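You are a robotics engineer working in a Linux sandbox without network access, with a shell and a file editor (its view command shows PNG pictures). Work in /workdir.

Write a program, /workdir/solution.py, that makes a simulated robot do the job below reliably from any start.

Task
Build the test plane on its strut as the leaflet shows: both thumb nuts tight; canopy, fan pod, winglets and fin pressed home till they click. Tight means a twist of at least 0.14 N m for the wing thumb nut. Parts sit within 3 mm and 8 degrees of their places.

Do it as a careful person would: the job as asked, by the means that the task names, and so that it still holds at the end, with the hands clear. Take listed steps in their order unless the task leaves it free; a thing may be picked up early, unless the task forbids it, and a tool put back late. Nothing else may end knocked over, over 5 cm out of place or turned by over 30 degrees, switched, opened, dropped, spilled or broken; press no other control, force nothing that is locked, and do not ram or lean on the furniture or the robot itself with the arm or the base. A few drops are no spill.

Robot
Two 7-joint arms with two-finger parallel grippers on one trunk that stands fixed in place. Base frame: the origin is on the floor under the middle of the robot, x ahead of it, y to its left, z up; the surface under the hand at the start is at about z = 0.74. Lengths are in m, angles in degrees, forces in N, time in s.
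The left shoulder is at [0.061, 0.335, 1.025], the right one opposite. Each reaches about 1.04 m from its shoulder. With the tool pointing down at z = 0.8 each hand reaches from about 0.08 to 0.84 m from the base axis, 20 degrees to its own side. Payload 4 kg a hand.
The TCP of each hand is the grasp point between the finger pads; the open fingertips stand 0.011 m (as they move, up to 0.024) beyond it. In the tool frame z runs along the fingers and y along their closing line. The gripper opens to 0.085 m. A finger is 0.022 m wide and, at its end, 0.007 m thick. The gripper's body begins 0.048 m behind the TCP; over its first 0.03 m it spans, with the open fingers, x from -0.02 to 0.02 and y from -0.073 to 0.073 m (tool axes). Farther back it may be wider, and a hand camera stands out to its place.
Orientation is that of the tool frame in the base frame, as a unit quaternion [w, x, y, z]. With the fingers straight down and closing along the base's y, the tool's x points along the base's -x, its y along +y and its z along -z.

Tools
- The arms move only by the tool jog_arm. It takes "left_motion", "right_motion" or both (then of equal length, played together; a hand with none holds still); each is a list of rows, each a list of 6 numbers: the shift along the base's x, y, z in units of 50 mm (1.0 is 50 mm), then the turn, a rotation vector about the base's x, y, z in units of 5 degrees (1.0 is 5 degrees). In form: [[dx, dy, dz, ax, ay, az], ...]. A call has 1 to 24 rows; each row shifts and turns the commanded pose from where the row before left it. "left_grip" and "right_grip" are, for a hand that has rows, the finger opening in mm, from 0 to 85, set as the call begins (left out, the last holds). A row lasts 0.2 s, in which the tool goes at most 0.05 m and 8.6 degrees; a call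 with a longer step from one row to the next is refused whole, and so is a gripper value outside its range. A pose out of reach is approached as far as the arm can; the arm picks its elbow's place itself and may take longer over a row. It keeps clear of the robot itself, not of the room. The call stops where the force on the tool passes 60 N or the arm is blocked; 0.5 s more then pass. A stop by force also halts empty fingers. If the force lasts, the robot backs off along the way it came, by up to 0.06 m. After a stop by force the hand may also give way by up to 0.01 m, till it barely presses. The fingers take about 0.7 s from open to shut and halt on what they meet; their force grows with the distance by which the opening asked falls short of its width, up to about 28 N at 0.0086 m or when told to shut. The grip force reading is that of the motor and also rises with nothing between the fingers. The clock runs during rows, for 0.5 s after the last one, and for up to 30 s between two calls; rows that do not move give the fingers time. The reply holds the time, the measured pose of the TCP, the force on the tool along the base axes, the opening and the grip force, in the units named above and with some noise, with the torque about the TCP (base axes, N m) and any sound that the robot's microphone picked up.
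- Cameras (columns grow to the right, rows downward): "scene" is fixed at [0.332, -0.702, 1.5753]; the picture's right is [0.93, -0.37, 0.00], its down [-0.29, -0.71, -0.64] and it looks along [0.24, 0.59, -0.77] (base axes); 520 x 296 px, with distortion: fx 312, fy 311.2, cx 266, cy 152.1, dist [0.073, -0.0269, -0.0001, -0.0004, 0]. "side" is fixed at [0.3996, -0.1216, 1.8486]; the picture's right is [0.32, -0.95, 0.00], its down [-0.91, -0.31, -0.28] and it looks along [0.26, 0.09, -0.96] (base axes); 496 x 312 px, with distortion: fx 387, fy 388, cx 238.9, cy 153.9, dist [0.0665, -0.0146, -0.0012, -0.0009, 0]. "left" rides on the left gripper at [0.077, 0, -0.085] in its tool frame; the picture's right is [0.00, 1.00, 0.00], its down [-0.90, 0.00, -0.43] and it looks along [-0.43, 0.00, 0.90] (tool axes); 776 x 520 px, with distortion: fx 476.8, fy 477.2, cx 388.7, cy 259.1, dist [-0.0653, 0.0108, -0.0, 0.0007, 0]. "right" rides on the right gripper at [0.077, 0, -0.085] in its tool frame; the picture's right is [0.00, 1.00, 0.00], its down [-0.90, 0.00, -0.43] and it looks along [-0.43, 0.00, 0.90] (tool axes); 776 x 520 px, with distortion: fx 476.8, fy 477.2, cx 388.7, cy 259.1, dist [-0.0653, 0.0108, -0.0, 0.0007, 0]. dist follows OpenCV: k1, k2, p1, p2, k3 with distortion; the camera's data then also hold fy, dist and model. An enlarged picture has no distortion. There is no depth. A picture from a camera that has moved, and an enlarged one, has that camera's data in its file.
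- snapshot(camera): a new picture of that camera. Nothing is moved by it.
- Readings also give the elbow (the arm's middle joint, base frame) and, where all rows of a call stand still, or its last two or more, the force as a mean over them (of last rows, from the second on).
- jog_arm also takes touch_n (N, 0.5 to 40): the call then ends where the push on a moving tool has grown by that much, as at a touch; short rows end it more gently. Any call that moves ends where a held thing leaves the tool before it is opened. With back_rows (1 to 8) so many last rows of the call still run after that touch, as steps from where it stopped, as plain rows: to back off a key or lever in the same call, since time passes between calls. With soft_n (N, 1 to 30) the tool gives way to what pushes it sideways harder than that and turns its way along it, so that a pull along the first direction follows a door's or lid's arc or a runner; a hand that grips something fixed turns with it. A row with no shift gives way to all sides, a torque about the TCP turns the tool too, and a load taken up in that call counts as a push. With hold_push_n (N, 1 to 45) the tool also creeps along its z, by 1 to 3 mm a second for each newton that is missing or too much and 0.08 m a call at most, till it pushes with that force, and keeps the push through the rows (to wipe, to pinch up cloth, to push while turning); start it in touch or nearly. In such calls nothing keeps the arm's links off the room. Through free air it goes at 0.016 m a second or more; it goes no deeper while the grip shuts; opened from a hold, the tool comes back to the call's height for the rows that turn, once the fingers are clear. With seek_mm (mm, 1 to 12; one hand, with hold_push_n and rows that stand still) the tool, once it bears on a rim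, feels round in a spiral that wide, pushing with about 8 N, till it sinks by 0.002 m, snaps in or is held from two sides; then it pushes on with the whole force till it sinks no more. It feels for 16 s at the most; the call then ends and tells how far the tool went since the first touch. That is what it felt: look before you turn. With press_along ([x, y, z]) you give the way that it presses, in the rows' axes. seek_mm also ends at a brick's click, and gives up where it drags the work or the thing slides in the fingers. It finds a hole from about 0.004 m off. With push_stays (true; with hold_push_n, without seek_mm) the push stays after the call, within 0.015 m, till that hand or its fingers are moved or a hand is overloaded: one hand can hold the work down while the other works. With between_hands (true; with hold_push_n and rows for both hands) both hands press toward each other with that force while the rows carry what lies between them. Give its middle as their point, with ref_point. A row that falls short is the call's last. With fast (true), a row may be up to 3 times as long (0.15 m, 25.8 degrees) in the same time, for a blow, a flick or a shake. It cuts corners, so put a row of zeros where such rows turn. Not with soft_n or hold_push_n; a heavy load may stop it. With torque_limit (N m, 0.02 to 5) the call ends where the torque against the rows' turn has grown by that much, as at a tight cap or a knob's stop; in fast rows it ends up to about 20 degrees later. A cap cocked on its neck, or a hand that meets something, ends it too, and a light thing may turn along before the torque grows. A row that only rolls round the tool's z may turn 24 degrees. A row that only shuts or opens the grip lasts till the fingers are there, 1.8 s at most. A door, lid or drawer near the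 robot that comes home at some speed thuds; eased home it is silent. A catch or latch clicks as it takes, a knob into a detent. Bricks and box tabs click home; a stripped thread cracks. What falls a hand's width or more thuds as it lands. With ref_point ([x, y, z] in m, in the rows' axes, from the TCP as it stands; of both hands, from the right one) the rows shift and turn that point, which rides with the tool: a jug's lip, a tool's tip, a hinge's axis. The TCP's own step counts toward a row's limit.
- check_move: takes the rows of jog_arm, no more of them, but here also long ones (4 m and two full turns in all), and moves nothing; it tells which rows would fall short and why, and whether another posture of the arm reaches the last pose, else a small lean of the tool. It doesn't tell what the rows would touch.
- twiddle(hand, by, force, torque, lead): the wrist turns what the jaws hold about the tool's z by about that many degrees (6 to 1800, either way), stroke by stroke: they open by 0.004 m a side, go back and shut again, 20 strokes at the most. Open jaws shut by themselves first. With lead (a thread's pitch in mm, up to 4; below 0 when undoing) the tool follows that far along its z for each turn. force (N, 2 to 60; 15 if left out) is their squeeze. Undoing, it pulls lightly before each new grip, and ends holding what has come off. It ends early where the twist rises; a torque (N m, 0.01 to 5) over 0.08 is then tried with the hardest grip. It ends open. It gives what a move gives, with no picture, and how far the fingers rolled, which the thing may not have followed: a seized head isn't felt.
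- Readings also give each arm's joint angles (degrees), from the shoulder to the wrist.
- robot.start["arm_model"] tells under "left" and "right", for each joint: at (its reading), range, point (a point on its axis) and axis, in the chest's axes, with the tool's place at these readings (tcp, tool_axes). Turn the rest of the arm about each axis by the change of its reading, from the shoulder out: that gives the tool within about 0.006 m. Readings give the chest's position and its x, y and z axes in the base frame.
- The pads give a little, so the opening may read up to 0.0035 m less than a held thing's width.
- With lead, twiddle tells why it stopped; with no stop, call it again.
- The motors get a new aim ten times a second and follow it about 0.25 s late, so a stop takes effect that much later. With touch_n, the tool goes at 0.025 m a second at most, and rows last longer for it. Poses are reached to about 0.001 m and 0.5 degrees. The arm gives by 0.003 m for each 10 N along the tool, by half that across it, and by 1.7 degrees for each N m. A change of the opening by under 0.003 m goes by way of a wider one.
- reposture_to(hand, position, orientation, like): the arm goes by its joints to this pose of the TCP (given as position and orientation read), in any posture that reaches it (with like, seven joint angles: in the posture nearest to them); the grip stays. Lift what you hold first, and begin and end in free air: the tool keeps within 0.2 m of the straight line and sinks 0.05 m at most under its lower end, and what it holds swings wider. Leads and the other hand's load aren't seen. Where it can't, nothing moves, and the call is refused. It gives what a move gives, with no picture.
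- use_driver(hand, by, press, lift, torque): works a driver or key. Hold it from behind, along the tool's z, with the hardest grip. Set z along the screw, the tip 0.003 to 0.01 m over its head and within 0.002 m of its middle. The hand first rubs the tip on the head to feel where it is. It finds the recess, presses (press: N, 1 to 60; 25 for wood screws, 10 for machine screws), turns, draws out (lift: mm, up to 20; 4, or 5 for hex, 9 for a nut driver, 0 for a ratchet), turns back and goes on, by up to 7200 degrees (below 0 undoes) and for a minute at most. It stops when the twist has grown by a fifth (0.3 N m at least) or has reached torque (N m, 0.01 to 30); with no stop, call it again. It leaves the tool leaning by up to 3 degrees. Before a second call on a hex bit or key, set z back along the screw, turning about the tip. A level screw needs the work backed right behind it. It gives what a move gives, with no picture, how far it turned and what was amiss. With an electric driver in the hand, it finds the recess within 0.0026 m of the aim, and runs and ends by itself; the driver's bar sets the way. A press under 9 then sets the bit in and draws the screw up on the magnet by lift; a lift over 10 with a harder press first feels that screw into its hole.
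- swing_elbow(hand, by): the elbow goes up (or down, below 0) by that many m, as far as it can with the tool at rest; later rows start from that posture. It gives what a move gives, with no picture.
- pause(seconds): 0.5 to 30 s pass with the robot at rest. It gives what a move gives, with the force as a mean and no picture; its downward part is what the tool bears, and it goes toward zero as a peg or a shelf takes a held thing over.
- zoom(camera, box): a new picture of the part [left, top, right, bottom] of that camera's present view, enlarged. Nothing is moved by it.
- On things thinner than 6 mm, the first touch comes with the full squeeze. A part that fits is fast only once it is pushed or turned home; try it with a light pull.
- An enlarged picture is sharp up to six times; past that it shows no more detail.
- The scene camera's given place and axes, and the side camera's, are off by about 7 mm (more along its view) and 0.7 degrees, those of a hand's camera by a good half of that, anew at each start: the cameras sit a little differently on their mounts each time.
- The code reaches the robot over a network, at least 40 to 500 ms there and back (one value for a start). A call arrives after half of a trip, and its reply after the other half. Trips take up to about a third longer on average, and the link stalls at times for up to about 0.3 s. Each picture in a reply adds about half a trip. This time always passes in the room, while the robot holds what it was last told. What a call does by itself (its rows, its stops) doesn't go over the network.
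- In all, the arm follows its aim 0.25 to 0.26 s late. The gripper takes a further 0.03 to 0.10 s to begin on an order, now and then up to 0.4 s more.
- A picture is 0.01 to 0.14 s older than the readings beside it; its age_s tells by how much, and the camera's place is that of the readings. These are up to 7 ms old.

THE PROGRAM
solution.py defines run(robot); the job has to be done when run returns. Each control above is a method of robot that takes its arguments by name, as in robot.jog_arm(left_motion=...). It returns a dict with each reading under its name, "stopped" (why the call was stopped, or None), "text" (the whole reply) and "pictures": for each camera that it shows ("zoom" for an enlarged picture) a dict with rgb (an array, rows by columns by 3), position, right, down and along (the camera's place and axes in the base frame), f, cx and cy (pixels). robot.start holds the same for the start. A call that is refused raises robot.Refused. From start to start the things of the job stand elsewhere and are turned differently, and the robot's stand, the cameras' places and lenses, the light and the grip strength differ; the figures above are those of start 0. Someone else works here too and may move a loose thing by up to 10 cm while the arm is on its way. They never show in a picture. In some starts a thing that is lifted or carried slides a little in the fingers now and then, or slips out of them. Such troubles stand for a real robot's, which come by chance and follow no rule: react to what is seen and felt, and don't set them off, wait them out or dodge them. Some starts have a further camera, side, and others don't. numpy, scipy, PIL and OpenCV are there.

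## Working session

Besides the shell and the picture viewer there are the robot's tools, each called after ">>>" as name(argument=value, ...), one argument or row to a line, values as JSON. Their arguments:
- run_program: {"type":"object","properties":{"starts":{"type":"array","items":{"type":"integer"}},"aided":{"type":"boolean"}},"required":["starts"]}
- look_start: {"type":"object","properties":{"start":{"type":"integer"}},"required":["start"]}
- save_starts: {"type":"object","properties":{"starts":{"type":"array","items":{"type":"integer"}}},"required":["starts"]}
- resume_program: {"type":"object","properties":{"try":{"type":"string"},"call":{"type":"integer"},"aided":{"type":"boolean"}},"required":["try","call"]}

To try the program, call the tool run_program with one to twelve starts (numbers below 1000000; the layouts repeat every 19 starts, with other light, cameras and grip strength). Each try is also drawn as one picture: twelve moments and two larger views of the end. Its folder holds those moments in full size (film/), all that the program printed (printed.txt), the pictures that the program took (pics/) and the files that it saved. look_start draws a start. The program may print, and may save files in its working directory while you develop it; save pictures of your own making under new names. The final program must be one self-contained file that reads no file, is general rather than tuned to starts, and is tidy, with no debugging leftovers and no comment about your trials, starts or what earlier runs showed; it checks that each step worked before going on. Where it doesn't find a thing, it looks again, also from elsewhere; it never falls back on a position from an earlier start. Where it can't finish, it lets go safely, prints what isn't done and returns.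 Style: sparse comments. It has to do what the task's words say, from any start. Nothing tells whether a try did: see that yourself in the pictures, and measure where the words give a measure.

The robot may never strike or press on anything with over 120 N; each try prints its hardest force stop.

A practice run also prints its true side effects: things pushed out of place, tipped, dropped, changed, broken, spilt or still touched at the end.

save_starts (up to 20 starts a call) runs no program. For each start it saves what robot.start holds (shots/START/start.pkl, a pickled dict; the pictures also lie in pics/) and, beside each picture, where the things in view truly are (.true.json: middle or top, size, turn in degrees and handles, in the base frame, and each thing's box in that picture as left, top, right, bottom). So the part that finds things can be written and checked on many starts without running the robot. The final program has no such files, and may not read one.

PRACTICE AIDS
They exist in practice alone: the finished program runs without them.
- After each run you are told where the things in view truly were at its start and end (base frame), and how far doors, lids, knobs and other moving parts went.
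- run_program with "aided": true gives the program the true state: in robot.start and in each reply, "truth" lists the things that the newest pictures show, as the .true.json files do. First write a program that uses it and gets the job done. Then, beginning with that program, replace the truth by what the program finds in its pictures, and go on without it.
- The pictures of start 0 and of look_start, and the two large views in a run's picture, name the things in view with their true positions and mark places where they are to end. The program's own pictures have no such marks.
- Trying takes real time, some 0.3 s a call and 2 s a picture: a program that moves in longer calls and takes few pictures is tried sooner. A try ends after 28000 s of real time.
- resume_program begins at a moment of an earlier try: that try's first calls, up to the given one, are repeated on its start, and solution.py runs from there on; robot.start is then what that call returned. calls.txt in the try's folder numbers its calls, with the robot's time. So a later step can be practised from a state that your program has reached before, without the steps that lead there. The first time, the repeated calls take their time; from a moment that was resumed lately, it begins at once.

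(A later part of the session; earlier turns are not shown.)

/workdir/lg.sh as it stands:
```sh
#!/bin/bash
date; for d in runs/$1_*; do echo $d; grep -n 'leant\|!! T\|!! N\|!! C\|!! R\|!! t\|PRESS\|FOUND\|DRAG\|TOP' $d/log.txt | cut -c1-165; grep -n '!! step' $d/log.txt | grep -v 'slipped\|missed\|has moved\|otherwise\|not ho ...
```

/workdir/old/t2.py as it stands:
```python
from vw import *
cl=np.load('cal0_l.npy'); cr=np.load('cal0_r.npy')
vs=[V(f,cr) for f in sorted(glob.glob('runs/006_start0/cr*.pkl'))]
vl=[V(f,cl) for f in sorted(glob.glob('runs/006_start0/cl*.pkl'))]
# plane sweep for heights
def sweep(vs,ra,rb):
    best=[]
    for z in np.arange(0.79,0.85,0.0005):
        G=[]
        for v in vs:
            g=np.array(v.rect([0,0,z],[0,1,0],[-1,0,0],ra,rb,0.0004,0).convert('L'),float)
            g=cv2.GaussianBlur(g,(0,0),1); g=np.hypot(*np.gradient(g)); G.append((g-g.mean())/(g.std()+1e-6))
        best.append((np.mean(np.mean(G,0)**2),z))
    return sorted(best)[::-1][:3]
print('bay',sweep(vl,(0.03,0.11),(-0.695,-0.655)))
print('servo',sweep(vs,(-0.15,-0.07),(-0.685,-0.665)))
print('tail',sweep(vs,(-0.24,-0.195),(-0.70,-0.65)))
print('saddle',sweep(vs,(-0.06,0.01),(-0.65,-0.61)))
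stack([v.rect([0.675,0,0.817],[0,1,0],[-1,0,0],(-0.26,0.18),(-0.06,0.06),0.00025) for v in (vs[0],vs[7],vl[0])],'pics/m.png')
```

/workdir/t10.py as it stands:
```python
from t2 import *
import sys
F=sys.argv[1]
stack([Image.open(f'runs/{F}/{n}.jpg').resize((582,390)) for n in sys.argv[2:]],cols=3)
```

>>> run_program(
  starts=[118,119,125,126,127,128,129,130,131,132],
  aided=true,
)

```text
start 118: the program ran to its end; ended at 1288 s after 613 calls; force stops 0; side effects: none; picture: runs/047_start118/film.png
truly, at the start (base frame, m): nose weight middle [0.446, -0.179, 0.751], turned 57.0 degrees; flight battery middle [0.49, -0.522, 0.755], turned 28.0 degrees; receiver middle [0.7, -0.283, 0.755], turned -97.0 degrees; tail servo middle [0.817, -0.436, 0.755], turned 69.0 degrees; tail servo middle [0.483, -0.239, 0.755], turned 88.0 degrees; main wing middle [0.625, 0.155, 0.766], turned -90.0 degrees; tailplane middle [0.674, 0.285, 0.742], turned -89.0 degrees; aerial middle [0.715, -0.385, 0.776], turned -90.0 degrees; canopy middle [0.44, 0.038, 0.752], turned -39.0 degrees; fan pod middle [0.523, -0.055, 0.763], turned -112.0 degrees; tail fin middle [0.585, -0.387, 0.779], turned -90.0 degrees; wing thumb nut middle [0.537, -0.124, 0.746], turned -143.0 degrees; wing thumb nut middle [0.714, -0.005, 0.746], turned 172.0 degrees; winglet middle [0.63, -0.388, 0.77], turned -90.0 degrees; winglet middle [0.673, -0.388, 0.77], turned -90.0 degrees
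truly, at the end (base frame, m): nose weight middle [0.625, 0.017, 0.824], turned 90.0 degrees; flight battery middle [0.625, -0.017, 0.821], turned 90.0 degrees; receiver middle [0.625, -0.052, 0.821], turned 90.0 degrees; tail servo middle [0.625, -0.202, 0.82], turned -90.0 degrees; tail servo middle [0.625, -0.166, 0.82], turned -90.0 degrees; main wing middle [0.626, -0.11, 0.831], turned -90.0 degrees; tailplane middle [0.625, -0.29, 0.822], turned -90.0 degrees; aerial middle [0.625, -0.226, 0.838], turned -90.0 degrees; canopy middle [0.625, -0.017, 0.832], turned -90.0 degrees; fan pod middle [0.626, -0.108, 0.857], turned -90.0 degrees; tail fin middle [0.625, -0.292, 0.847], turned -90.0 degrees; wing thumb nut middle [0.587, -0.106, 0.835], turned -90.0 degrees; wing thumb nut middle [0.663, -0.106, 0.835], turned -79.0 degrees; winglet middle [0.485, -0.113, 0.843], turned -90.0 degrees; winglet middle [0.767, -0.114, 0.843], turned -90.0 degrees; leaflet middle [0.879, -0.14, 0.873], turned -91.0 degrees
The test plane is built.
sim time 1288.0 calls 609 pictures 103 cpu 62

start 119: the program ran to its end; ended at 1042 s after 492 calls; force stops 0; side effects: none; picture: runs/047_start119/film.png
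truly, at the start (base frame, m): nose weight middle [0.707, -0.116, 0.751], turned 133.0 degrees; flight battery middle [0.748, -0.025, 0.755], turned -73.0 degrees; receiver middle [0.645, -0.126, 0.755], turned -30.0 degrees; tail servo middle [0.556, -0.325, 0.755], turned 93.0 degrees; tail servo middle [0.653, -0.315, 0.755], turned 83.0 degrees; main wing middle [0.542, 0.312, 0.761], turned 98.0 degrees; tailplane middle [0.562, 0.442, 0.742], turned -75.0 degrees; aerial middle [0.765, -0.185, 0.776], turned -90.0 degrees; canopy middle [0.576, -0.008, 0.752], turned 57.0 degrees; fan pod middle [0.498, -0.269, 0.763], turned -74.0 degrees; tail fin middle [0.635, -0.187, 0.779], turned -90.0 degrees; wing thumb nut middle [0.404, -0.169, 0.746], turned -173.0 degrees; wing thumb nut middle [0.719, 0.187, 0.746], turned 112.0 degrees; winglet middle [0.68, -0.188, 0.77], turned -90.0 degrees; winglet middle [0.723, -0.188, 0.77], turned -90.0 degrees
truly, at the end (base frame, m): flight battery middle [0.675, 0.183, 0.821], turned -90.0 degrees; receiver middle [0.675, 0.149, 0.821], turned -90.0 degrees; tail servo middle [0.675, -0.001, 0.82], turned -90.0 degrees; tail servo middle [0.675, 0.034, 0.82], turned -90.0 degrees; main wing middle [0.675, 0.091, 0.831], turned -90.0 degrees; tailplane middle [0.675, -0.09, 0.822], turned -90.0 degrees; aerial middle [0.675, -0.026, 0.838], turned -90.0 degrees; canopy middle [0.675, 0.183, 0.832], turned -90.0 degrees; fan pod middle [0.675, 0.093, 0.857], turned -90.0 degrees; tail fin middle [0.675, -0.092, 0.847], turned -90.0 degrees; wing thumb nut middle [0.637, 0.094, 0.835], turned -98.0 degrees; wing thumb nut middle [0.713, 0.094, 0.835], turned -71.0 degrees; winglet middle [0.816, 0.088, 0.843],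 turned -89.0 degrees; winglet middle [0.534, 0.086, 0.843], turned -90.0 degrees; leaflet middle [0.935, 0.212, 0.873], turned -96.0 degrees
The test plane is built.
sim time 1042.0 calls 492 pictures 72 cpu 26

start 125: the program ran to its end; ended at 994 s after 491 calls; force stops 0; side effects: none; picture: runs/047_start125/film.png
truly, at the start (base frame, m): nose weight middle [0.502, -0.304, 0.751], turned -117.0 degrees; flight battery middle [0.68, -0.348, 0.755], turned -94.0 degrees; receiver middle [0.493, -0.39, 0.755], turned 32.0 degrees; tail servo middle [0.682, -0.17, 0.755], turned -152.0 degrees; tail servo middle [0.542, -0.41, 0.755], turned -148.0 degrees; main wing middle [0.72, 0.022, 0.752], turned -170.0 degrees; tailplane middle [0.625, 0.379, 0.751], turned -124.0 degrees; aerial middle [0.715, -0.235, 0.776], turned -90.0 degrees; canopy middle [0.532, 0.132, 0.752], turned 105.0 degrees; fan pod middle [0.553, -0.027, 0.763], turned -4.0 degrees; tail fin middle [0.585, -0.237, 0.779], turned -90.0 degrees; wing thumb nut middle [0.401, 0.161, 0.746], turned -21.0 degrees; wing thumb nut middle [0.409, -0.241, 0.746], turned -129.0 degrees; winglet middle [0.63, -0.239, 0.77], turned -90.0 degrees; winglet middle [0.673, -0.239, 0.77], turned -90.0 degrees
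truly, at the end (base frame, m): nose weight middle [0.625, 0.166, 0.824], turned 90.0 degrees; flight battery middle [0.625, 0.132, 0.821], turned -90.0 degrees; receiver middle [0.625, 0.099, 0.821], turned 90.0 degrees; tail servo middle [0.625, -0.052, 0.82], turned -90.0 degrees; tail servo middle [0.625, -0.016, 0.82], turned -90.0 degrees; main wing middle [0.625, 0.04, 0.831], turned -90.0 degrees; tailplane middle [0.625, -0.14, 0.822], turned -90.0 degrees; aerial middle [0.625, -0.077, 0.838], turned -90.0 degrees; canopy middle [0.625, 0.133, 0.832], turned -90.0 degrees; fan pod middle [0.625, 0.042, 0.857], turned -90.0 degrees; tail fin middle [0.625, -0.142, 0.847], turned -89.0 degrees; wing thumb nut middle [0.587, 0.044, 0.835], turned 49.0 degrees; wing thumb nut middle [0.663, 0.044, 0.835], turned -120.0 degrees; winglet middle [0.484, 0.037, 0.843], turned -90.0 degrees; winglet middle [0.766, 0.037, 0.843], turned -89.0 degrees; leaflet middle [0.905, -0.089, 0.873], turned -89.0 degrees
The test plane is built.
sim time 993.7 calls 491 pictures 79 cpu 38

start 126: the program ran to its end; ended at 855 s after 393 calls; force stops 0; side effects: none; picture: runs/047_start126/film.png
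truly, at the start (base frame, m): nose weight middle [0.751, 0.014, 0.751], turned -134.0 degrees; flight battery middle [0.72, -0.385, 0.755], turned 9.0 degrees; receiver middle [0.512, -0.333, 0.755], turned -108.0 degrees; tail servo middle [0.407, -0.143, 0.755], turned 21.0 degrees; tail servo middle [0.57, -0.125, 0.755], turned 44.0 degrees; main wing middle [0.552, 0.099, 0.752], turned -144.0 degrees; tailplane middle [0.734, 0.435, 0.754], turned -90.0 degrees; aerial middle [0.765, -0.185, 0.776], turned -90.0 degrees; canopy middle [0.6, 0.513, 0.752], turned -168.0 degrees; fan pod middle [0.472, -0.22, 0.763], turned -55.0 degrees; tail fin middle [0.635, -0.187, 0.779], turned -90.0 degrees; wing thumb nut middle [0.606, -0.279, 0.746], turned -73.0 degrees; wing thumb nut middle [0.565, -0.075, 0.746], turned -157.0 degrees; winglet middle [0.68, -0.188, 0.77], turned -90.0 degrees; winglet middle [0.723, -0.188, 0.77], turned -90.0 degrees
truly, at the end (base frame, m): nose weight middle [0.675, 0.217, 0.824], turned -90.0 degrees; flight battery middle [0.675, 0.183, 0.821], turned 90.0 degrees; receiver middle [0.675, 0.149, 0.821], turned -90.0 degrees; tail servo middle [0.675, -0.002, 0.82], turned -90.0 degrees; tail servo middle [0.675, 0.035, 0.82], turned -90.0 degrees; main wing middle [0.675, 0.09, 0.831], turned -90.0 degrees; tailplane middle [0.675, -0.089, 0.822], turned -90.0 degrees; aerial middle [0.675, -0.027, 0.838], turned -90.0 degrees; canopy middle [0.675, 0.183, 0.832], turned -90.0 degrees; fan pod middle [0.675, 0.092, 0.857], turned -90.0 degrees; tail fin middle [0.675, -0.092, 0.847], turned -90.0 degrees; wing thumb nut middle [0.713, 0.094, 0.835], turned -147.0 degrees; wing thumb nut middle [0.637, 0.094, 0.835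], turned -108.0 degrees; winglet middle [0.816, 0.086, 0.843], turned -91.0 degrees; winglet middle [0.534, 0.087, 0.843], turned -90.0 degrees; leaflet middle [0.954, 0.08, 0.873], turned -90.0 degrees
The test plane is built.
sim time 854.9 calls 393 pictures 63 cpu 24

start 127: the program ran to its end; ended at 843 s after 405 calls; force stops 0; side effects: none; picture: runs/047_start127/film.png
truly, at the start (base frame, m): nose weight middle [0.681, -0.236, 0.751], turned 41.0 degrees; flight battery middle [0.685, -0.415, 0.755], turned 36.0 degrees; receiver middle [0.488, -0.432, 0.755], turned -127.0 degrees; tail servo middle [0.77, -0.09, 0.755], turned 22.0 degrees; tail servo middle [0.816, -0.405, 0.755], turned 132.0 degrees; main wing middle [0.625, 0.205, 0.766], turned -90.0 degrees; tailplane middle [0.712, 0.318, 0.742], turned -115.0 degrees; aerial middle [0.715, -0.335, 0.776], turned -90.0 degrees; canopy middle [0.524, 0.044, 0.752], turned -23.0 degrees; fan pod middle [0.443, -0.307, 0.763], turned -147.0 degrees; tail fin middle [0.585, -0.337, 0.779], turned -90.0 degrees; wing thumb nut middle [0.537, -0.04, 0.746], turned 20.0 degrees; wing thumb nut middle [0.411, 0.018, 0.746], turned -180.0 degrees; winglet middle [0.63, -0.339, 0.77], turned -90.0 degrees; winglet middle [0.673, -0.339, 0.77], turned -90.0 degrees
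truly, at the end (base frame, m): nose weight middle [0.625, 0.066, 0.824], turned -90.0 degrees; flight battery middle [0.625, 0.033, 0.821], turned 90.0 degrees; receiver middle [0.625, -0.001, 0.821], turned -90.0 degrees; tail servo middle [0.625, -0.116, 0.82], turned -90.0 degrees; tail servo middle [0.625, -0.152, 0.82], turned -90.0 degrees; main wing middle [0.625, -0.06, 0.831], turned -90.0 degrees; tailplane middle [0.625, -0.24, 0.822], turned -90.0 degrees; aerial middle [0.625, -0.177, 0.838], turned -91.0 degrees; canopy middle [0.625, 0.033, 0.832], turned -90.0 degrees; fan pod middle [0.625, -0.058, 0.857], turned -91.0 degrees; tail fin middle [0.625, -0.242, 0.847], turned -90.0 degrees; wing thumb nut middle [0.587, -0.056, 0.835], turned 96.0 degrees; wing thumb nut middle [0.663, -0.056, 0.835], turned -125.0 degrees; winglet middle [0.484, -0.063, 0.843], turned -90.0 degrees; winglet middle [0.766, -0.064, 0.843], turned -90.0 degrees; leaflet middle [0.908, -0.075, 0.873], turned -92.0 degrees
The test plane is built.
sim time 842.4 calls 405 pictures 66 cpu 26

start 128: the program ran to its end; ended at 951 s after 470 calls; force stops 0; side effects: none; picture: runs/047_start128/film.png
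truly, at the start (base frame, m): nose weight middle [0.394, -0.085, 0.751], turned 179.0 degrees; flight battery middle [0.655, -0.162, 0.755], turned -84.0 degrees; receiver middle [0.558, -0.177, 0.755], turned 93.0 degrees; tail servo middle [0.763, -0.244, 0.755], turned -36.0 degrees; tail servo middle [0.43, -0.482, 0.755], turned -143.0 degrees; main wing middle [0.563, 0.274, 0.765], turned 81.0 degrees; tailplane middle [0.608, 0.409, 0.742], turned -67.0 degrees; aerial middle [0.715, -0.285, 0.776], turned -90.0 degrees; canopy middle [0.478, -0.015, 0.752], turned 171.0 degrees; fan pod middle [0.774, -0.32, 0.763], turned 33.0 degrees; tail fin middle [0.585, -0.287, 0.779], turned -90.0 degrees; wing thumb nut middle [0.762, -0.12, 0.746], turned -95.0 degrees; wing thumb nut middle [0.526, -0.095, 0.746], turned 71.0 degrees; winglet middle [0.63, -0.288, 0.77], turned -90.0 degrees; winglet middle [0.673, -0.288, 0.77], turned -90.0 degrees
truly, at the end (base frame, m): nose weight middle [0.625, 0.117, 0.824], turned -90.0 degrees; flight battery middle [0.625, 0.083, 0.821], turned -90.0 degrees; receiver middle [0.625, 0.049, 0.821], turned 90.0 degrees; tail servo middle [0.625, -0.102, 0.82], turned -90.0 degrees; tail servo middle [0.625, -0.065, 0.82], turned -90.0 degrees; main wing middle [0.626, -0.009, 0.831], turned -90.0 degrees; tailplane middle [0.625, -0.189, 0.822], turned -90.0 degrees; aerial middle [0.625, -0.127, 0.838], turned -90.0 degrees; canopy middle [0.625, 0.083, 0.832], turned -90.0 degrees; fan pod middle [0.626, -0.007, 0.857], turned -90.0 degrees; tail fin middle [0.625, -0.192, 0.847], turned -90.0 degrees; wing thumb nut middle [0.663, -0.006, 0.835], turned -108.0 degrees; wing thumb nut middle [0.587, -0.006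, 0.835], turned 141.0 degrees; winglet middle [0.485, -0.012, 0.843], turned -90.0 degrees; winglet middle [0.766, -0.012, 0.843], turned -90.0 degrees; leaflet middle [0.911, -0.01, 0.873], turned -91.0 degrees
The test plane is built.
sim time 950.5 calls 470 pictures 70 cpu 24

start 129: the program ran to its end; ended at 1126 s after 478 calls; force stops 0; side effects: none; picture: runs/047_start129/film.png
truly, at the start (base frame, m): nose weight middle [0.403, -0.191, 0.751], turned 30.0 degrees; flight battery middle [0.51, -0.335, 0.755], turned 130.0 degrees; receiver middle [0.758, -0.185, 0.755], turned -28.0 degrees; tail servo middle [0.845, -0.355, 0.755], turned 91.0 degrees; tail servo middle [0.505, -0.427, 0.755], turned -2.0 degrees; main wing middle [0.675, 0.255, 0.766], turned -90.0 degrees; tailplane middle [0.757, 0.344, 0.751], turned -110.0 degrees; aerial middle [0.765, -0.285, 0.776], turned -90.0 degrees; canopy middle [0.522, -0.157, 0.752], turned 116.0 degrees; fan pod middle [0.834, -0.435, 0.763], turned 73.0 degrees; tail fin middle [0.635, -0.287, 0.779], turned -90.0 degrees; wing thumb nut middle [0.899, -0.269, 0.746], turned 164.0 degrees; wing thumb nut middle [0.721, -0.136, 0.746], turned 117.0 degrees; winglet middle [0.68, -0.288, 0.77], turned -90.0 degrees; winglet middle [0.723, -0.288, 0.77], turned -90.0 degrees
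truly, at the end (base frame, m): nose weight middle [0.675, 0.117, 0.824], turned 90.0 degrees; flight battery middle [0.628, -0.035, 0.756], turned 92.0 degrees; receiver middle [0.675, 0.049, 0.821], turned 90.0 degrees; tail servo middle [0.675, -0.101, 0.82], turned -90.0 degrees; tail servo middle [0.675, -0.066, 0.82], turned -90.0 degrees; main wing middle [0.674, -0.01, 0.831], turned -90.0 degrees; tailplane middle [0.675, -0.19, 0.822], turned -90.0 degrees; aerial middle [0.675, -0.126, 0.838], turned -90.0 degrees; canopy middle [0.675, 0.083, 0.832], turned -90.0 degrees; fan pod middle [0.674, -0.008, 0.857], turned -90.0 degrees; tail fin middle [0.675, -0.192, 0.847], turned -90.0 degrees; wing thumb nut middle [0.713, -0.006, 0.835], turned 153.0 degrees; wing thumb nut middle [0.637, -0.006, 0.835], turned 178.0 degrees; winglet middle [0.815, -0.014, 0.843], turned -90.0 degrees; winglet middle [0.533, -0.012, 0.843], turned -90.0 degrees; leaflet middle [0.96, 0.017, 0.873], turned -92.0 degrees
The test plane is built.
sim time 1124.9 calls 478 pictures 72 cpu 23

start 130: the program ran to its end; ended at 1163 s after 542 calls; force stops 0; side effects: none; picture: runs/047_start130/film.png
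truly, at the start (base frame, m): nose weight middle [0.61, -0.345, 0.751], turned 109.0 degrees; flight battery middle [0.673, -0.382, 0.755], turned -29.0 degrees; receiver middle [0.427, -0.286, 0.755], turned 159.0 degrees; tail servo middle [0.604, -0.454, 0.755], turned 58.0 degrees; tail servo middle [0.708, -0.133, 0.755], turned 145.0 degrees; main wing middle [0.675, 0.255, 0.766], turned -90.0 degrees; tailplane middle [0.576, 0.375, 0.742], turned -61.0 degrees; aerial middle [0.765, -0.285, 0.776], turned -90.0 degrees; canopy middle [0.552, 0.151, 0.752], turned -135.0 degrees; fan pod middle [0.767, -0.02, 0.763], turned 30.0 degrees; tail fin middle [0.635, -0.287, 0.779], turned -90.0 degrees; wing thumb nut middle [0.513, 0.024, 0.746], turned 171.0 degrees; wing thumb nut middle [0.52, -0.173, 0.746], turned 0.0 degrees; winglet middle [0.68, -0.289, 0.77], turned -90.0 degrees; winglet middle [0.723, -0.289, 0.77], turned -90.0 degrees
truly, at the end (base frame, m): nose weight middle [0.675, 0.117, 0.824], turned 90.0 degrees; flight battery middle [0.675, 0.083, 0.821], turned -90.0 degrees; receiver middle [0.675, 0.048, 0.821], turned -90.0 degrees; tail servo middle [0.675, -0.066, 0.82], turned -90.0 degrees; tail servo middle [0.675, -0.102, 0.82], turned -90.0 degrees; main wing middle [0.674, -0.011, 0.831], turned -90.0 degrees; tailplane middle [0.675, -0.19, 0.822], turned -90.0 degrees; aerial middle [0.675, -0.127, 0.838], turned -90.0 degrees; canopy middle [0.675, 0.083, 0.832], turned -90.0 degrees; fan pod middle [0.674, -0.009, 0.857], turned -90.0 degrees; tail fin middle [0.675, -0.192, 0.847], turned -90.0 degrees; wing thumb nut middle [0.713, -0.006, 0.835], turned -162.0 degrees; wing thumb nut middle [0.637, -0.006, 0.835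], turned 66.0 degrees; winglet middle [0.815, -0.014, 0.843], turned -90.0 degrees; winglet middle [0.533, -0.015, 0.843], turned -90.0 degrees; leaflet middle [0.946, 0.03, 0.873], turned -91.0 degrees
The test plane is built.
sim time 1162.5 calls 541 pictures 85 cpu 51

start 131: the program ran to its end; ended at 1328 s after 591 calls; force stops 0; side effects: none; picture: runs/047_start131/film.png
truly, at the start (base frame, m): nose weight middle [0.694, -0.369, 0.751], turned -149.0 degrees; flight battery middle [0.528, -0.073, 0.755], turned 49.0 degrees; receiver middle [0.528, -0.141, 0.755], turned 14.0 degrees; tail servo middle [0.567, -0.381, 0.755], turned -66.0 degrees; tail servo middle [0.827, -0.335, 0.755], turned 112.0 degrees; main wing middle [0.731, 0.143, 0.752], turned 6.0 degrees; tailplane middle [0.809, 0.341, 0.742], turned -103.0 degrees; aerial middle [0.765, -0.285, 0.776], turned -90.0 degrees; canopy middle [0.576, 0.099, 0.752], turned 96.0 degrees; fan pod middle [0.757, -0.447, 0.763], turned -8.0 degrees; tail fin middle [0.635, -0.287, 0.779], turned -90.0 degrees; wing thumb nut middle [0.58, -0.164, 0.746], turned -17.0 degrees; wing thumb nut middle [0.434, -0.401, 0.746], turned 23.0 degrees; winglet middle [0.68, -0.288, 0.77], turned -90.0 degrees; winglet middle [0.723, -0.288, 0.77], turned -90.0 degrees
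truly, at the end (base frame, m): nose weight middle [0.675, 0.117, 0.824], turned -90.0 degrees; flight battery middle [0.675, 0.083, 0.821], turned 90.0 degrees; receiver middle [0.675, 0.049, 0.821], turned 90.0 degrees; tail servo middle [0.675, -0.066, 0.82], turned -90.0 degrees; tail servo middle [0.675, -0.101, 0.82], turned -90.0 degrees; main wing middle [0.675, -0.01, 0.831], turned -90.0 degrees; tailplane middle [0.675, -0.19, 0.822], turned -90.0 degrees; aerial middle [0.675, -0.126, 0.838], turned -90.0 degrees; canopy middle [0.675, 0.083, 0.832], turned -90.0 degrees; fan pod middle [0.675, -0.008, 0.857], turned -90.0 degrees; tail fin middle [0.675, -0.192, 0.847], turned -90.0 degrees; wing thumb nut middle [0.637, -0.006, 0.835], turned 56.0 degrees; wing thumb nut middle [0.713, -0.006, 0.835], turned 14.0 degrees; winglet middle [0.534, -0.013, 0.843], turned -90.0 degrees; winglet middle [0.816, -0.014, 0.843], turned -89.0 degrees; leaflet middle [0.958, 0.064, 0.873], turned -94.0 degrees
solution.py:2271: UserWarning: Gimbal lock detected. Setting third angle to zero since it is not possible to uniquely determine all angles.
  self.shift(choice[0], place, choice[1])
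Bump: the left upper arm leant on something, up to 31 N
Bump: the left upper arm leant on something, up to 15 N
Bump: the left upper arm leant on something, up to 14 N
The test plane is built.
sim time 1327.6 calls 591 pictures 101 cpu 60

start 132: the program ran to its end; ended at 906 s after 446 calls; force stops 0; side effects: none; picture: runs/047_start132/film.png
truly, at the start (base frame, m): nose weight middle [0.754, -0.451, 0.751], turned 10.0 degrees; flight battery middle [0.717, -0.118, 0.755], turned 86.0 degrees; receiver middle [0.549, -0.014, 0.755], turned -127.0 degrees; tail servo middle [0.551, -0.325, 0.755], turned -54.0 degrees; tail servo middle [0.395, -0.128, 0.755], turned 149.0 degrees; main wing middle [0.625, 0.305, 0.766], turned -90.0 degrees; tailplane middle [0.621, 0.403, 0.756], turned -85.0 degrees; aerial middle [0.715, -0.235, 0.776], turned -90.0 degrees; canopy middle [0.529, -0.113, 0.752], turned 2.0 degrees; fan pod middle [0.711, -0.189, 0.763], turned -77.0 degrees; tail fin middle [0.585, -0.237, 0.779], turned -90.0 degrees; wing thumb nut middle [0.696, 0.078, 0.746], turned 134.0 degrees; wing thumb nut middle [0.734, -0.362, 0.746], turned 33.0 degrees; winglet middle [0.63, -0.238, 0.77], turned -90.0 degrees; winglet middle [0.673, -0.238, 0.77], turned -90.0 degrees; leaflet middle [0.89, -0.01, 0.873], turned -83.0 degrees
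truly, at the end (base frame, m): nose weight middle [0.625, 0.167, 0.824], turned 90.0 degrees; flight battery middle [0.625, 0.133, 0.821], turned 90.0 degrees; tail servo middle [0.625, -0.051, 0.82], turned -90.0 degrees; tail servo middle [0.625, -0.015, 0.82], turned -90.0 degrees; main wing middle [0.625, 0.04, 0.831], turned -90.0 degrees; tailplane middle [0.625, -0.14, 0.822], turned -90.0 degrees; aerial middle [0.625, -0.076, 0.838], turned -90.0 degrees; canopy middle [0.625, 0.133, 0.832], turned -90.0 degrees; fan pod middle [0.625, 0.042, 0.857], turned -90.0 degrees; tail fin middle [0.625, -0.142, 0.847], turned -90.0 degrees; wing thumb nut middle [0.663, 0.044, 0.835], turned 153.0 degrees; wing thumb nut middle [0.587, 0.044, 0.835], turned 104.0 degrees; winglet middle [0.766, 0.037, 0.843], turned -90.0 degrees; winglet middle [0.484, 0.036, 0.843], turned -90.0 degrees; leaflet middle [0.89, -0.01, 0.873], turned -83.0 degrees
The test plane is built.
sim time 906.0 calls 446 pictures 67 cpu 21
```

```bash
cd /workdir && ./lg.sh 047; n=$(grep -n "MOVE battery" runs/047_start129/log.txt | head -1 | cut -d: -f1); sed -n "$((n-2)),$((n+50))p" runs/047_start129/log.txt | cut -c1-230
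```

```text
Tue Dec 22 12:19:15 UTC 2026
runs/047_start118
81:== FOUND servo [ 817.2 -436.7  755. ] up [-0. -0.  1.] tilt 0 score 0.79 alike 0.76 4.1s true ([0.817, -0.436, 0.755], 69.0, 0)
214:!! TROUBLE a part slipped out of the fingers
234:== FOUND servo [ 451.7 -109.2  746.4] up [0. 1. 0.] tilt 90 score 0.81 alike 0.85 3.9s true ([0.451, -0.108, 0.746], 2.0, 90)
247:!! TROUBLE the fingers missed the servo
267:== FOUND servo [ 453.2 -116.   746.3] up [ 0.  1. -0.] tilt 90 score 0.77 alike 0.84 4.5s true ([0.453, -0.115, 0.746], 0.0, 90)
303:!! REFUSED reposture_to {'like': [-1.1486058715735707, 42.122884743515776, 0.0, 96.57329173513433, 129.1342523481053, -89.53879538203269, -34.39600705260767], 'h
304:!! REFUSED reposture_to {'like': [-1.1486058715735707, 42.122884743515776, 0.0, 96.57329173513433, -50.86574765189471, 89.53879538203267, 145.60399294739233], 'h
315:!! TROUBLE the right hand does not get there
328:!! REFUSED reposture_to {'like': [-8.371132638203338, 30.546251256907166, 0.0, 125.12569215383581, 108.17265935666917, -70.68663437997387, -25.58666321019504], '
339:!! TROUBLE the right hand does not get there
353:!! REFUSED reposture_to {'like': [-27.332225732532894, 29.38759284136512, 0.0, 128.23904140327014, 97.66597212086783, -65.9921560237164, -24.597225397329936], 'h
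364:!! TROUBLE the right hand does not get there
563:!! TROUBLE the fan pod has moved
606:== FOUND fan pod [585.2 -85.1 760.1] up [ 0.   -0.89 -0.45] tilt 117 score 0.85 alike 0.92 8.9s true ([0.585, -0.085, 0.759], -90.0, 121)
875:!! TROUBLE the fan pod has moved
917:== FOUND fan pod [ 387.2 -313.   752. ] up [0.   0.9  0.44] tilt 64 score 0.88 alike 0.94 6.6s true ([0.387, -0.313, 0.751], -30.0, 65)
316:!! step the right hand does not get there
340:!! step the right hand does not get there
365:!! step the right hand does not get there
runs/047_start119
runs/047_start125
81:== FOUND nose weight [ 501.9 -304.7  751.3] up [-0. -0.  1.] tilt 0 score 0.82 alike 0.75 3.0s true ([0.502, -0.304, 0.751], -117.0, 0)
94:!! TROUBLE the fingers missed the nose weight
112:== FOUND nose weight [ 466.5 -351.5  751.1] up [0. 0. 1.] tilt 0 score 0.86 alike 0.81 2.7s true ([0.467, -0.351, 0.751], -119.0, 0)
310:!! TROUBLE a part slipped out of the fingers
330:== FOUND tailplane [694.9 371.5 749.8] up [-0.22  0.08  0.97] tilt 14 score 0.90 alike 0.96 3.9s true ([0.695, 0.371, 0.749], -10.0, 15)
runs/047_start126
runs/047_start127
runs/047_start128
runs/047_start129
109:!! TROUBLE a part slipped out of the fingers
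runs/047_start130
382:== FOUND fan pod [ 441.1 -120.4  756.4] up [ 0.   -0.98 -0.22] tilt 103 score 0.86 alike 0.95 6.1s true ([0.442, -0.12, 0.757], 13.0, 105)
709:== FOUND fan pod [452.1 -91.9 762. ] up [-0.    0.29 -0.96] tilt 163 score 0.79 alike 0.89 5.8s true ([0.452, -0.093, 0.762], -150.0, 165)
720:!! REFUSED reposture_to {'like': [7.07980438715385, 31.888195127056985, -0.0, 121.57332895203042, 95.64443993568517, -64.65942017896386, -29.379861971007927], 'h
731:!! TROUBLE the right hand does not get there
759:!! TROUBLE the right hand was stopped on its way
764:!! TROUBLE the right hand was stopped on its way
769:!! TROUBLE the right hand was stopped on its way
774:!! TROUBLE the right hand was stopped on its way
779:!! TROUBLE the right hand was stopped on its way
791:!! TROUBLE the fan pod has moved
834:== FOUND fan pod [436.9  55.  753. ] up [0.01 0.95 0.31] tilt 72 score 0.75 alike 0.94 6.3s true ([0.438, 0.055, 0.752], -30.0, 75)
732:!! step the right hand does not get there
760:!! step the right hand was stopped on its way
765:!! step the right hand was stopped on its way
770:!! step the right hand was stopped on its way
775:!! step the right hand was stopped on its way
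780:!! step the right hand was stopped on its way
runs/047_start131
76:!! TROUBLE a part slipped out of the fingers
94:== FOUND nose weight [ 718.3 -356.5  747. ] up [ 1. -0.  0.] tilt 90 score 0.83 alike 0.81 3.0s true ([0.719, -0.356, 0.747], -144.0, 90)
288:!! TROUBLE a part slipped out of the fingers
306:== FOUND canopy [631.2 124.6 751.7] up [-0. -0. -1.] tilt 180 score 0.70 alike 0.71 3.9s true ([0.632, 0.125, 0.752], 90.0, 180)
327:#196 t410 jog_ l motion=9 grip=52.0 -> [624.5 210.7 971.2] tilt41 F [0.6, -0.3, 0.1] w52.3 J [-63.  44.] the left upper arm leant on something, up to 31 N hardes
328:!! TROUBLE the left hand was stopped on its way
332:#197 t412 jog_ l motion=1 grip=52.0 -> [624.6 210.7 971.5] tilt41 F [0.1, -0.2, -0.5] w52.3 J [-63.  44.] the left upper arm leant on something, up to 15 N harde
333:#198 t417 repo l  -> [631.8 218.  970.4] tilt55 F [-0.4, -0.9, 0.7] w52.3 J [ -2. 121.] the left upper arm leant on something, up to 14 N hardest press of base, 
368:== FOUND canopy [460.8 138.  751.6] up [0. 0. 1.] tilt 0 score 0.87 alike 0.88 3.8s true ([0.461, 0.138, 0.752], 90.0, 0)
672:!! TROUBLE a part slipped out of the fingers
695:!! NOT SITS winglet False ([0.845, -0.084, 0.756], 116.0, 55)
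696:!! NOT DONE winglet
719:== FOUND winglet [844.8 -83.8 755.9] up [ 0.56 -0.61  0.57] tilt 55 score 0.89 alike 0.97 4.4s true ([0.845, -0.084, 0.756], 116.0, 55)
743:== DRAG winglet right [836.5 -98.3 746.5] [-63.7 -33.8 -46.9] to [ 770.7 -122.3  746.5] [-63.7 -33.8 -46.9] tool [848.8 -74.8 792.9] [ -43.4  -14.5 -153.4]
770:== FOUND winglet [835.6 -82.8 742. ] up [ 0. -1.  0.] tilt 90 score 0.84 alike 0.97 4.3s true ([0.836, -0.083, 0.742], 142.0, 90)
771:== DRAG winglet right [825.9 -99.4 742. ] [-37.9  -0.  -90. ] to [785.9 -99.4 742. ] [-37.9  -0.  -90. ] tool [826.9 -82.4 772.5] [ -56.6   14.5 -153.4]
797:== FOUND winglet [797.4 -82.2 742.1] up [-0. -1.  0.] tilt 90 score 0.83 alike 0.97 4.3s true ([0.798, -0.082, 0.742], 142.0, 90)
329:!! step the left hand was stopped on its way
runs/047_start132
== DONE nose weight
-- state 58
== MOVE battery right mount w23 sqTrue tilt 10/10 cost 0.8 from [ 510.  -335.7  740.1] [130.1   0.    0. ] to [674.9  83.2 810.1] [90.  0. -0.]
#59 t138 jog_ l motion=14 -> [ 300.9  331.5 1056.2] tilt0 F [0.8, 0.2, -0.2] w30.1 J [ 6. -1.]
#60 t143 jog_ r motion=17 grip=37.0 -> [ 520.3 -346.4  969.1] tilt10 F [0.3, 0.7, 1.2] w36.9 J [ -6. 137.]
#61 t144 jog_ r motion=5 -> [ 520.  -349.9  849.8] tilt10 F [0.2, 0.2, 0.1] w36.9 J [ -4. 139.]
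#62 picture v062 zoom
   fit check battery score 0.89 n109 moved [ 0.2 -0.7  0. ] [0. 0. 0.]
   alike 0.96 1416
#63 t149 jog_ r touch_n=4 motion=9 -> [ 512.6 -337.7  787.3] tilt10 F [0.3, 0.0, -0.3] w36.9 J [ -5. 138.]
#64 t150 jog_ r touch_n=4 motion=2 -> [ 512.1 -338.4  781.6] tilt10 F [-0.3, 0.1, -0.1] w36.9 J [ -5. 138.]
#65 t151 jog_ r motion=1 -> [ 511.4 -337.1  781.5] tilt10 F [-0.6, 0.3, -0.2] w36.9 J [ -5. 138.]
#66 t152 jog_ r motion=1 -> [ 511.7 -337.3  782.8] tilt10 F [0.3, 0.4, 0.2] w36.9 J [ -5. 138.]
#67 t154 jog_ r motion=3 grip=0.0 -> [ 511.7 -337.3  782.8] tilt10 F [0.0, 0.4, 0.1] w22.6 J [ -5. 138.]
#68 t159 jog_ r motion=17 -> [638.5  60.9 969.5] tilt10 F [-0.2, -0.7, 0.1] w0.0 J [ 2. 60.] heard: thud stopped in row 17 (right hand): the held thing left the tool; 
!! TROUBLE a part slipped out of the fingers
!! step a part slipped out of the fingers
-- state 68
#69 t163 jog_ r motion=14 grip=85.0 -> [618.7  57.5 970.5] tilt25 F [-1.9, 1.0, 0.7] w85.1 J [-11. 138.]
#70 t165 repo r  -> [620.5  57.9 969.9] tilt25 F [0.1, -0.2, 0.6] w85.1 J [ -3. 143.]
#71 t166 jog_ r motion=3 -> [621.7  57.8 918.2] tilt25 F [0.2, -0.7, -0.8] w85.1 J [ -4. 142.]
#72 picture v072 zoom
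   fit aligned joined score 0.68 n274 moved [-0.1 -0.2  0. ] [-0. -0.  0.]
   fit in_place battery score 0.23 n104 moved [-0.3  0.  -0.6] [-0.1 -0.   0. ]
   fit in_place battery score 0.15 n108 moved [-0.1  0.  -0.3] [-0.1  0.1  0. ]
   fit in_place battery score 0.09 n112 moved [-0.1 -0.  -0.1] [ 0.  -0.1  0. ]
   fit in_place battery score 0.33 n116 moved [0.2 0.1 0.1] [-0.1  0.1 -0. ]
   alike 0.49 1897
#73 t173 jog_ r motion=24 -> [ 314.  -311.8 1053.7] tilt1 F [-0.2, -1.0, 0.4] w85.1 J [41. -6.]
#74 t174 jog_ r motion=1 -> [ 300.5 -328.2 1056.2] tilt0 F [0.2, -1.0, 0.3] w85.1 J [ 39. -14.]
#75 t177 repo r  -> [ 300.2 -330.3 1055.1] tilt0 F [-0.1, -0.2, -0.1] w85.1 J [ 1. -0.]
#76 t180 jog_ l motion=11 grip=85.0 -> [686.7  91.4 971.6] tilt5 F [0.6, -0.9, 0.5] w85.2 J [  1. -21.]
#77 t182 jog_ l motion=3 -> [685.6  89.9 937.2] tilt5 F [-0.7, -0.5, -0.3] w85.2 J [  1. -21.]
#78 picture v078 zoom
   fit aligned joined score 0.75 n299 moved [ 0.  -0.6  0. ] [ 0. -0.  0.]
   fit in_place battery score 0.69 n103 moved [-0.3 -0.5 -0.3] [ 0.4 -0.2  0. ]
   fit in_place battery score 0.54 n107 moved [ 0.  -0.  -0.3] [ 0. -0.  0.]
   fit in_place battery score 0.51 n114 moved [-0.4  0.3  0.6] [-0.2 -0.4 -0. ]
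   fit in_place battery score 0.59 n116 moved [-0.6 -0.4 -0.6] [ 0.3 -0.5 -0. ]
   alike 0.68 1677
== SITS battery [-0.3 -0.5 -0.3] [ 0.  -0.2  0.4] ([0.628, -0.035, 0.756], 92.0, 69)
== DONE battery
-- state 78
== MOVE receiver right mount w24 sqTrue tilt 5/5 cost 0.6 from [ 758.6 -185.   740.2] [152.9   0.    0. ] to [674.9  49.  810.1] [-90.  -0.   0.]
#79 t187 jog_ l motion=13 -> [ 303.6  329.5 1052.8] tilt0 F [-0.4, -0.5, 0.5] w85.2 J [ 5. -1.]
#80 t192 jog_ r motion=20 grip=38.0 -> [ 734.9 -187.6  970.8] tilt5 F [0.1, -0.2, 0.0] w37.8 J [-20. 135.]
#81 t194 repo r  -> [ 735.3 -186.9  970.7] tilt5 F [0.0, 0.0, -0.2] w37.8 J [ -2. 140.]
#82 t196 jog_ r motion=5 -> [ 753.3 -183.5  853.7] tilt5 F [-0.1, 0.5, 1.6] w37.8 J [ -3. 138.]
#83 picture v083 zoom
   fit check receiver score 0.94 n112 moved [ 0.  -0.4 -0. ] [-0.   0.  -0.7]
   alike 0.93 747
#84 t200 jog_ r touch_n=4 motion=9 -> [ 756.7 -185.2  787.4] tilt5 F [0.0, -0.4, 0.3] w37.8 J [ -3. 137.]
#85 t202 jog_ r touch_n=4 motion=2 -> [ 758.7 -184.2  783.9] tilt5 F [1.1, -0.2, 0.3] w37.8 J [ -3. 137.]
```

```bash
cd /workdir && grep -n -B10 -A6 "leant" runs/047_start131/log.txt | cut -c1-250
```

```text
317-   fit either_end canopy score 0.78 n849 moved [-0.  -0.  -0.1] [ 0. -0. -0.]
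318-#190 t393 jog_ l motion=24 grip=85.0 -> [594.6 142.1 970.1] tilt14 F [-0.5, 0.0, -0.3] w85.1 J [ 42. -30.]
319-#191 t396 jog_ l motion=11 grip=85.0 -> [594.2 188.3 970.7] tilt25 F [0.9, -0.4, -0.5] w85.1 J [ 52. -88.]
320-#192 t399 repo l  -> [594.6 188.1 970.1] tilt25 F [-0.7, 0.3, 0.3] w85.1 J [   1. -108.]
321-#193 t401 jog_ l motion=5 -> [595.  188.3 854.9] tilt25 F [0.0, -0.2, 0.1] w85.1 J [ -3. -97.]
322-#194 picture v194 zoom
323-   fit either_end canopy score 0.80 n1281 moved [ 0.1 -0.3 -0.2] [-0.  0. -0.]
324-   fit either_end canopy score 0.77 n1282 moved [-0.  -0.  -0.1] [ 0. -0.  0.]
325-== MOVE canopy left relay w38 sqTrue tilt 55/60 cost 3.0 from [631.5 124.5 763.4] [-90.  -0. 180.] to [460.  110.4 785.7] [-90.  65.   0.]
326-#195 t408 jog_ l motion=24 grip=52.0 -> [619.9 208.5 970. ] tilt30 F [0.0, 0.1, 0.3] w52.3 J [-30.   5.]
327:#196 t410 jog_ l motion=9 grip=52.0 -> [624.5 210.7 971.2] tilt41 F [0.6, -0.3, 0.1] w52.3 J [-63.  44.] the left upper arm leant on something, up to 31 N hardest press of base, trunk or arm so far: 31 N stops so far: 1 stopped in row 6 (left han
328-!! TROUBLE the left hand was stopped on its way
329-!! step the left hand was stopped on its way
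330--- state 196
331-== MOVE canopy left relay w38 sqTrue tilt 55/60 cost 4.0 from [631.5 124.5 763.4] [-90.  -0. 180.] to [460.  110.4 785.7] [-90.  65.   0.]
332:#197 t412 jog_ l motion=1 grip=52.0 -> [624.6 210.7 971.5] tilt41 F [0.1, -0.2, -0.5] w52.3 J [-63.  44.] the left upper arm leant on something, up to 15 N hardest press of base, trunk or arm so far: 31 N stops so far: 1
333:#198 t417 repo l  -> [631.8 218.  970.4] tilt55 F [-0.4, -0.9, 0.7] w52.3 J [ -2. 121.] the left upper arm leant on something, up to 14 N hardest press of base, trunk or arm so far: 31 N stops so far: 1
334-#199 t419 jog_ l motion=7 -> [631.7 217.1 801.4] tilt55 F [0.6, -0.2, 0.2] w52.3 J [ -3. 136.] hardest press of base, trunk or arm so far: 31 N stops so far: 1
335-#200 picture v200 zoom
336-   fit check canopy score 0.70 n375 moved [-0.6  0.4 -0.1] [-0.   0.   0.2]
337-   alike 0.53 3423
338-#201 t423 jog_ l touch_n=4 motion=9 -> [631.5 164.4 764.6] tilt55 F [0.0, 0.0, 1.1] w52.1 J [ -4. 138.] hardest press of base, trunk or arm so far: 31 N stops so far: 1
339-#202 t424 jog_ l touch_n=4 motion=2 -> [631.7 160.8 762.2] tilt55 F [0.4, -0.5, -0.8] w52.5 J [ -4. 138.] hardest press of base, trunk or arm so far: 31 N stops so far: 1
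```

```bash
cd /workdir && sed -n 709,792p runs/047_start130/log.txt | cut -c1-250; python3 t10.py 047_start129 v072 v078
```

```text
== FOUND fan pod [452.1 -91.9 762. ] up [-0.    0.29 -0.96] tilt 163 score 0.79 alike 0.89 5.8s true ([0.452, -0.093, 0.762], -150.0, 165)
== MOVE fan pod right relay w41 sqTrue tilt 8/65 cost 3.3 from [448.2 -86.4 784.3] [ 30.7   0.1 163.4] to [420.6 -23.2 755.4] [180.   0.  90.]
#439 t972 jog_ r motion=7 grip=55.0 -> [ 459.1 -103.4  970.2] tilt8 F [-0.3, 0.0, 0.1] w54.8 J [ -5. -82.]
#440 t974 jog_ r motion=6 -> [ 461.3 -105.5  835. ] tilt8 F [-0.6, 0.8, -0.8] w54.8 J [ -7. -79.]
#441 picture v441 zoom
   fit check fan pod score 0.84 n222 moved [ 0.2 -0.1 -0.1] [-0.  0. -0.]
   alike 0.93 1364
#442 t978 jog_ r touch_n=4 motion=9 -> [455.8 -95.7 772.9] tilt8 F [0.2, 0.8, 0.8] w54.8 J [ -6. -79.]
#443 t978 jog_ r touch_n=4 motion=2 -> [454.9 -95.  767.4] tilt8 F [-0.4, 0.0, -0.1] w54.8 J [ -6. -79.]
#444 t980 jog_ r motion=3 grip=0.0 -> [454.9 -95.  767.5] tilt8 F [-0.1, 0.8, 0.2] w40.0 J [ -6. -79.]
#445 t982 jog_ r motion=8 -> [456.7 -95.1 968.7] tilt8 F [-0.1, -0.7, -0.9] w40.0 J [ -5. -82.]
!! REFUSED reposture_to {'like': [7.07980438715385, 31.888195127056985, -0.0, 121.57332895203042, 95.64443993568517, -64.65942017896386, -29.379861971007927], 'hand': 'right', 'position': [0.42011354259685174, -0.004368358606596005, 0.97], 'orientati
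#446 t983 jog_ r motion=2 -> [454.1 -93.6 970.2] tilt8 F [-0.5, 0.4, 0.0] w40.0 J [ -5. -83.]
#447 t984 repo r  -> [454.2 -95.  970.3] tilt8 F [0.0, 0.4, 0.6] w40.0 J [  0. -80.]
#448 t986 jog_ r motion=8 -> [454.4 -96.1 788.5] tilt8 F [-0.5, 0.0, -1.0] w40.0 J [ -1. -74.]
#449 t988 jog_ r touch_n=2 motion=3 -> [453.6 -95.6 773.9] tilt8 F [-0.1, -0.2, -0.5] w40.0 J [ -1. -74.]
#450 t989 jog_ r touch_n=1.5 motion=7 -> [454.3 -94.2 767.7] tilt8 F [0.1, -0.5, 0.7] w40.0 J [ -1. -74.] stopped in row 6 (right hand): TOUCH; 
#451 t990 jog_ r motion=1 grip=55.0 -> [454.3 -94.3 767.7] tilt8 F [-0.2, 0.4, -0.4] w54.9 J [ -1. -74.]
#452 t992 jog_ r motion=6 -> [ 459.9 -103.7  837.6] tilt8 F [0.7, 1.0, -0.5] w54.9 J [  0. -74.]
#453 picture v453 zoom
   fit check fan pod score 0.81 n221 moved [ 1.3 -1.  -0.3] [-0.   0.  -0.2]
   alike 0.92 1359
!! TROUBLE the right hand does not get there
!! step the right hand does not get there
-- state 453
== MOVE fan pod right relay w41 sqTrue tilt 8/65 cost 3.3 from [448.9 -84.7 784.3] [ 30.9   0.1 163.4] to [428.9  39.6 755.4] [150.   0.  90.]
#454 t994 jog_ r motion=5 grip=55.0 -> [ 463.  -102.7  969.8] tilt8 F [0.5, -0.1, 0.0] w54.9 J [  2. -79.]
#455 t996 jog_ r motion=6 -> [ 462.5 -102.   838.7] tilt8 F [-0.5, 0.6, 0.4] w54.9 J [  1. -74.]
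#456 picture v456 zoom
   fit check fan pod score 0.83 n210 moved [ 0.2 -0.  -0. ] [-0.   0.1 -0.2]
   alike 0.92 1354
#457 t999 jog_ r touch_n=4 motion=9 -> [455.7 -93.1 773.8] tilt8 F [0.0, -1.6, 0.2] w54.9 J [ -0. -73.]
#458 t1000 jog_ r touch_n=4 motion=2 -> [455.2 -92.8 768.6] tilt8 F [0.1, 0.5, 0.0] w54.9 J [ -0. -73.]
#459 t1002 jog_ r motion=3 grip=0.0 -> [455.2 -92.9 768.5] tilt8 F [-0.8, -0.8, -0.6] w40.0 J [ -0. -73.]
#460 t1004 jog_ r motion=8 -> [458.  -92.4 973.1] tilt8 F [-0.6, -0.5, -1.4] w40.0 J [  3. -79.]
#461 t1011 repo r  -> [438.1  56.  970.2] tilt65 F [0.3, 0.5, -0.1] w40.0 J [ -2. -10.]
#462 t1013 jog_ r motion=8 -> [435.6  57.8 777.8] tilt65 F [-1.2, 0.0, -0.8] w40.0 J [0. 9.]
#463 picture v463 zoom
   hold fan pod  [-0.5 -1.  -0. ] [ 0.   0.1 -0. ] true ([0.7, 0.0, -0.5], 92, 90)
#464 t1015 jog_ r touch_n=2 motion=3 -> [437.9  56.1 765.6] tilt65 F [-0.8, 1.2, -0.8] w40.0 J [0. 9.]
#465 t1017 jog_ r touch_n=1.5 motion=7 -> [438.2  55.4 760.2] tilt65 F [0.5, -0.4, 1.3] w40.0 J [ 0. 10.] stopped in row 7 (right hand): TOUCH; 
#466 t1018 jog_ r motion=1 grip=55.0 -> [438.1  55.4 760.2] tilt65 F [-1.1, 0.5, -0.5] w54.7 J [ 0. 10.]
#467 t1020 jog_ r motion=6 -> [407.7  -0.9 789. ] tilt65 F [-0.5, -0.8, 0.3] w54.7 J [ 4. 15.]
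#468 picture v468 zoom
   fit check fan pod score 0.42 n220 moved [ 0.6  0.  -2.5] [ 0. -1. -0.]
   alike 0.78 1355
  recognise fan pod 1 () {} [434.9  47.3 740. ] [150.6  -0.    0. ] 0.1s
-- state 468
== MOVE fan pod right mount w30 sqTrue tilt 0/0 cost 0.1 from [434.9  47.3 740. ] [150.6  -0.    0. ] to [675.4  -9.8 832.7] [90.1 -0.3  0.1]
#469 t1023 jog_ r motion=6 grip=44.0 -> [407.3   0.4 820.3] tilt65 F [-0.1, 0.0, -0.6] w43.7 J [-53.  70.] right hand out of reach, approached as far as the arm can: row 2 (row 2: joint 4 at its end (1 is at the shoulder); short by 0.029 m and 0.0 de
!! TROUBLE the right hand was stopped on its way
!! step the right hand was stopped on its way
-- state 469
== MOVE fan pod right mount w30 sqTrue tilt 0/0 cost 0.1 from [434.9  47.3 740. ] [150.6  -0.    0. ] to [675.4  -9.8 832.7] [90.1 -0.3  0.1]
#470 t1024 jog_ r motion=5 grip=44.0 -> [406.6   0.6 824.1] tilt65 F [0.9, -0.9, 0.1] w43.7 J [-62.  84.] right hand out of reach, approached as far as the arm can: row 1 (row 1: joint 4 at its end (1 is at the shoulder); short by 0.026 m and 0.0 deg
!! TROUBLE the right hand was stopped on its way
!! step the right hand was stopped on its way
-- state 470
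== MOVE fan pod left mount w30 sqTrue tilt 5/5 cost 0.2 from [434.9  47.3 740. ] [150.6  -0.    0. ] to [675.4  -9.8 832.7] [90.1 -0.3  0.1]
#471 t1027 jog_ r motion=5 -> [409.1   1.1 833. ] tilt65 F [0.8, 0.1, 0.1] w43.7 J [-84. 116.] right hand out of reach, approached as far as the arm can: row 1 (row 1: joint 4 at its end (1 is at the shoulder); short by 0.021 m and 0.0 degrees)
!! TROUBLE the right hand was stopped on its way
!! step the right hand was stopped on its way
-- state 471
== MOVE fan pod left mount w30 sqTrue tilt 5/5 cost 0.2 from [434.9  47.3 740. ] [150.6  -0.    0. ] to [675.4  -9.8 832.7] [90.1 -0.3  0.1]
#472 t1028 jog_ r motion=4 -> [412.3   4.3 856.4] tilt65 F [0.3, 0.5, 0.0] w44.0 J [-84. 109.] right hand out of reach, approached as far as the arm can: row 1 (row 1: joint 4 at its end (1 is at the shoulder); short by 0.012 m and 0.0 degrees)
!! TROUBLE the right hand was stopped on its way
!! step the right hand was stopped on its way
-- state 472
== MOVE fan pod left mount w30 sqTrue tilt 5/5 cost 0.2 from [434.9  47.3 740. ] [150.6  -0.    0. ] to [675.4  -9.8 832.7] [90.1 -0.3  0.1]
#473 t1028 jog_ r motion=4 -> [413.4   4.6 874.7] tilt65 F [0.3, 0.2, 0.0] w44.0 J [-84. 104.] right hand out of reach, approached as far as the arm can: row 1 (row 1: joint 4 at its end (1 is at the shoulder); short by 0.01 m and 0.0 degrees)
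!! TROUBLE the right hand was stopped on its way
!! step the right hand was stopped on its way
-- state 473
== MOVE fan pod left mount w30 sqTrue tilt 5/5 cost 0.2 from [434.9  47.3 740. ] [150.6  -0.    0. ] to [675.4  -9.8 832.7] [90.1 -0.3  0.1]
#474 t1030 jog_ r motion=3 -> [410.7   3.1 969.6] tilt65 F [-0.5, -0.1, -0.4] w44.0 J [-96.  96.]
#475 t1037 repo r  -> [ 300.1 -329.3 1054.7] tilt0 F [-1.5, -0.6, 0.1] w44.0 J [-1.  0.]
#476 t1039 jog_ l motion=8 grip=44.0 -> [431.3  49.8 968.7] tilt5 F [-0.2, 0.3, 0.0] w44.3 J [-18. -16.]
#477 t1041 repo l  -> [430.3  49.  969.9] tilt5 F [-0.7, -0.5, -0.1] w44.3 J [-2. -9.]
#478 t1042 jog_ l motion=5 -> [433.3  50.2 856. ] tilt5 F [-0.7, -0.5, -0.6] w44.3 J [ -1. -10.]
#479 picture v479 zoom
   fit check fan pod score 0.22 n170 moved [-1.3 -1.4  0. ] [0.  0.  0.1]
   alike 0.24 1923
!! TROUBLE the fan pod has moved
!! step the fan pod has moved
```

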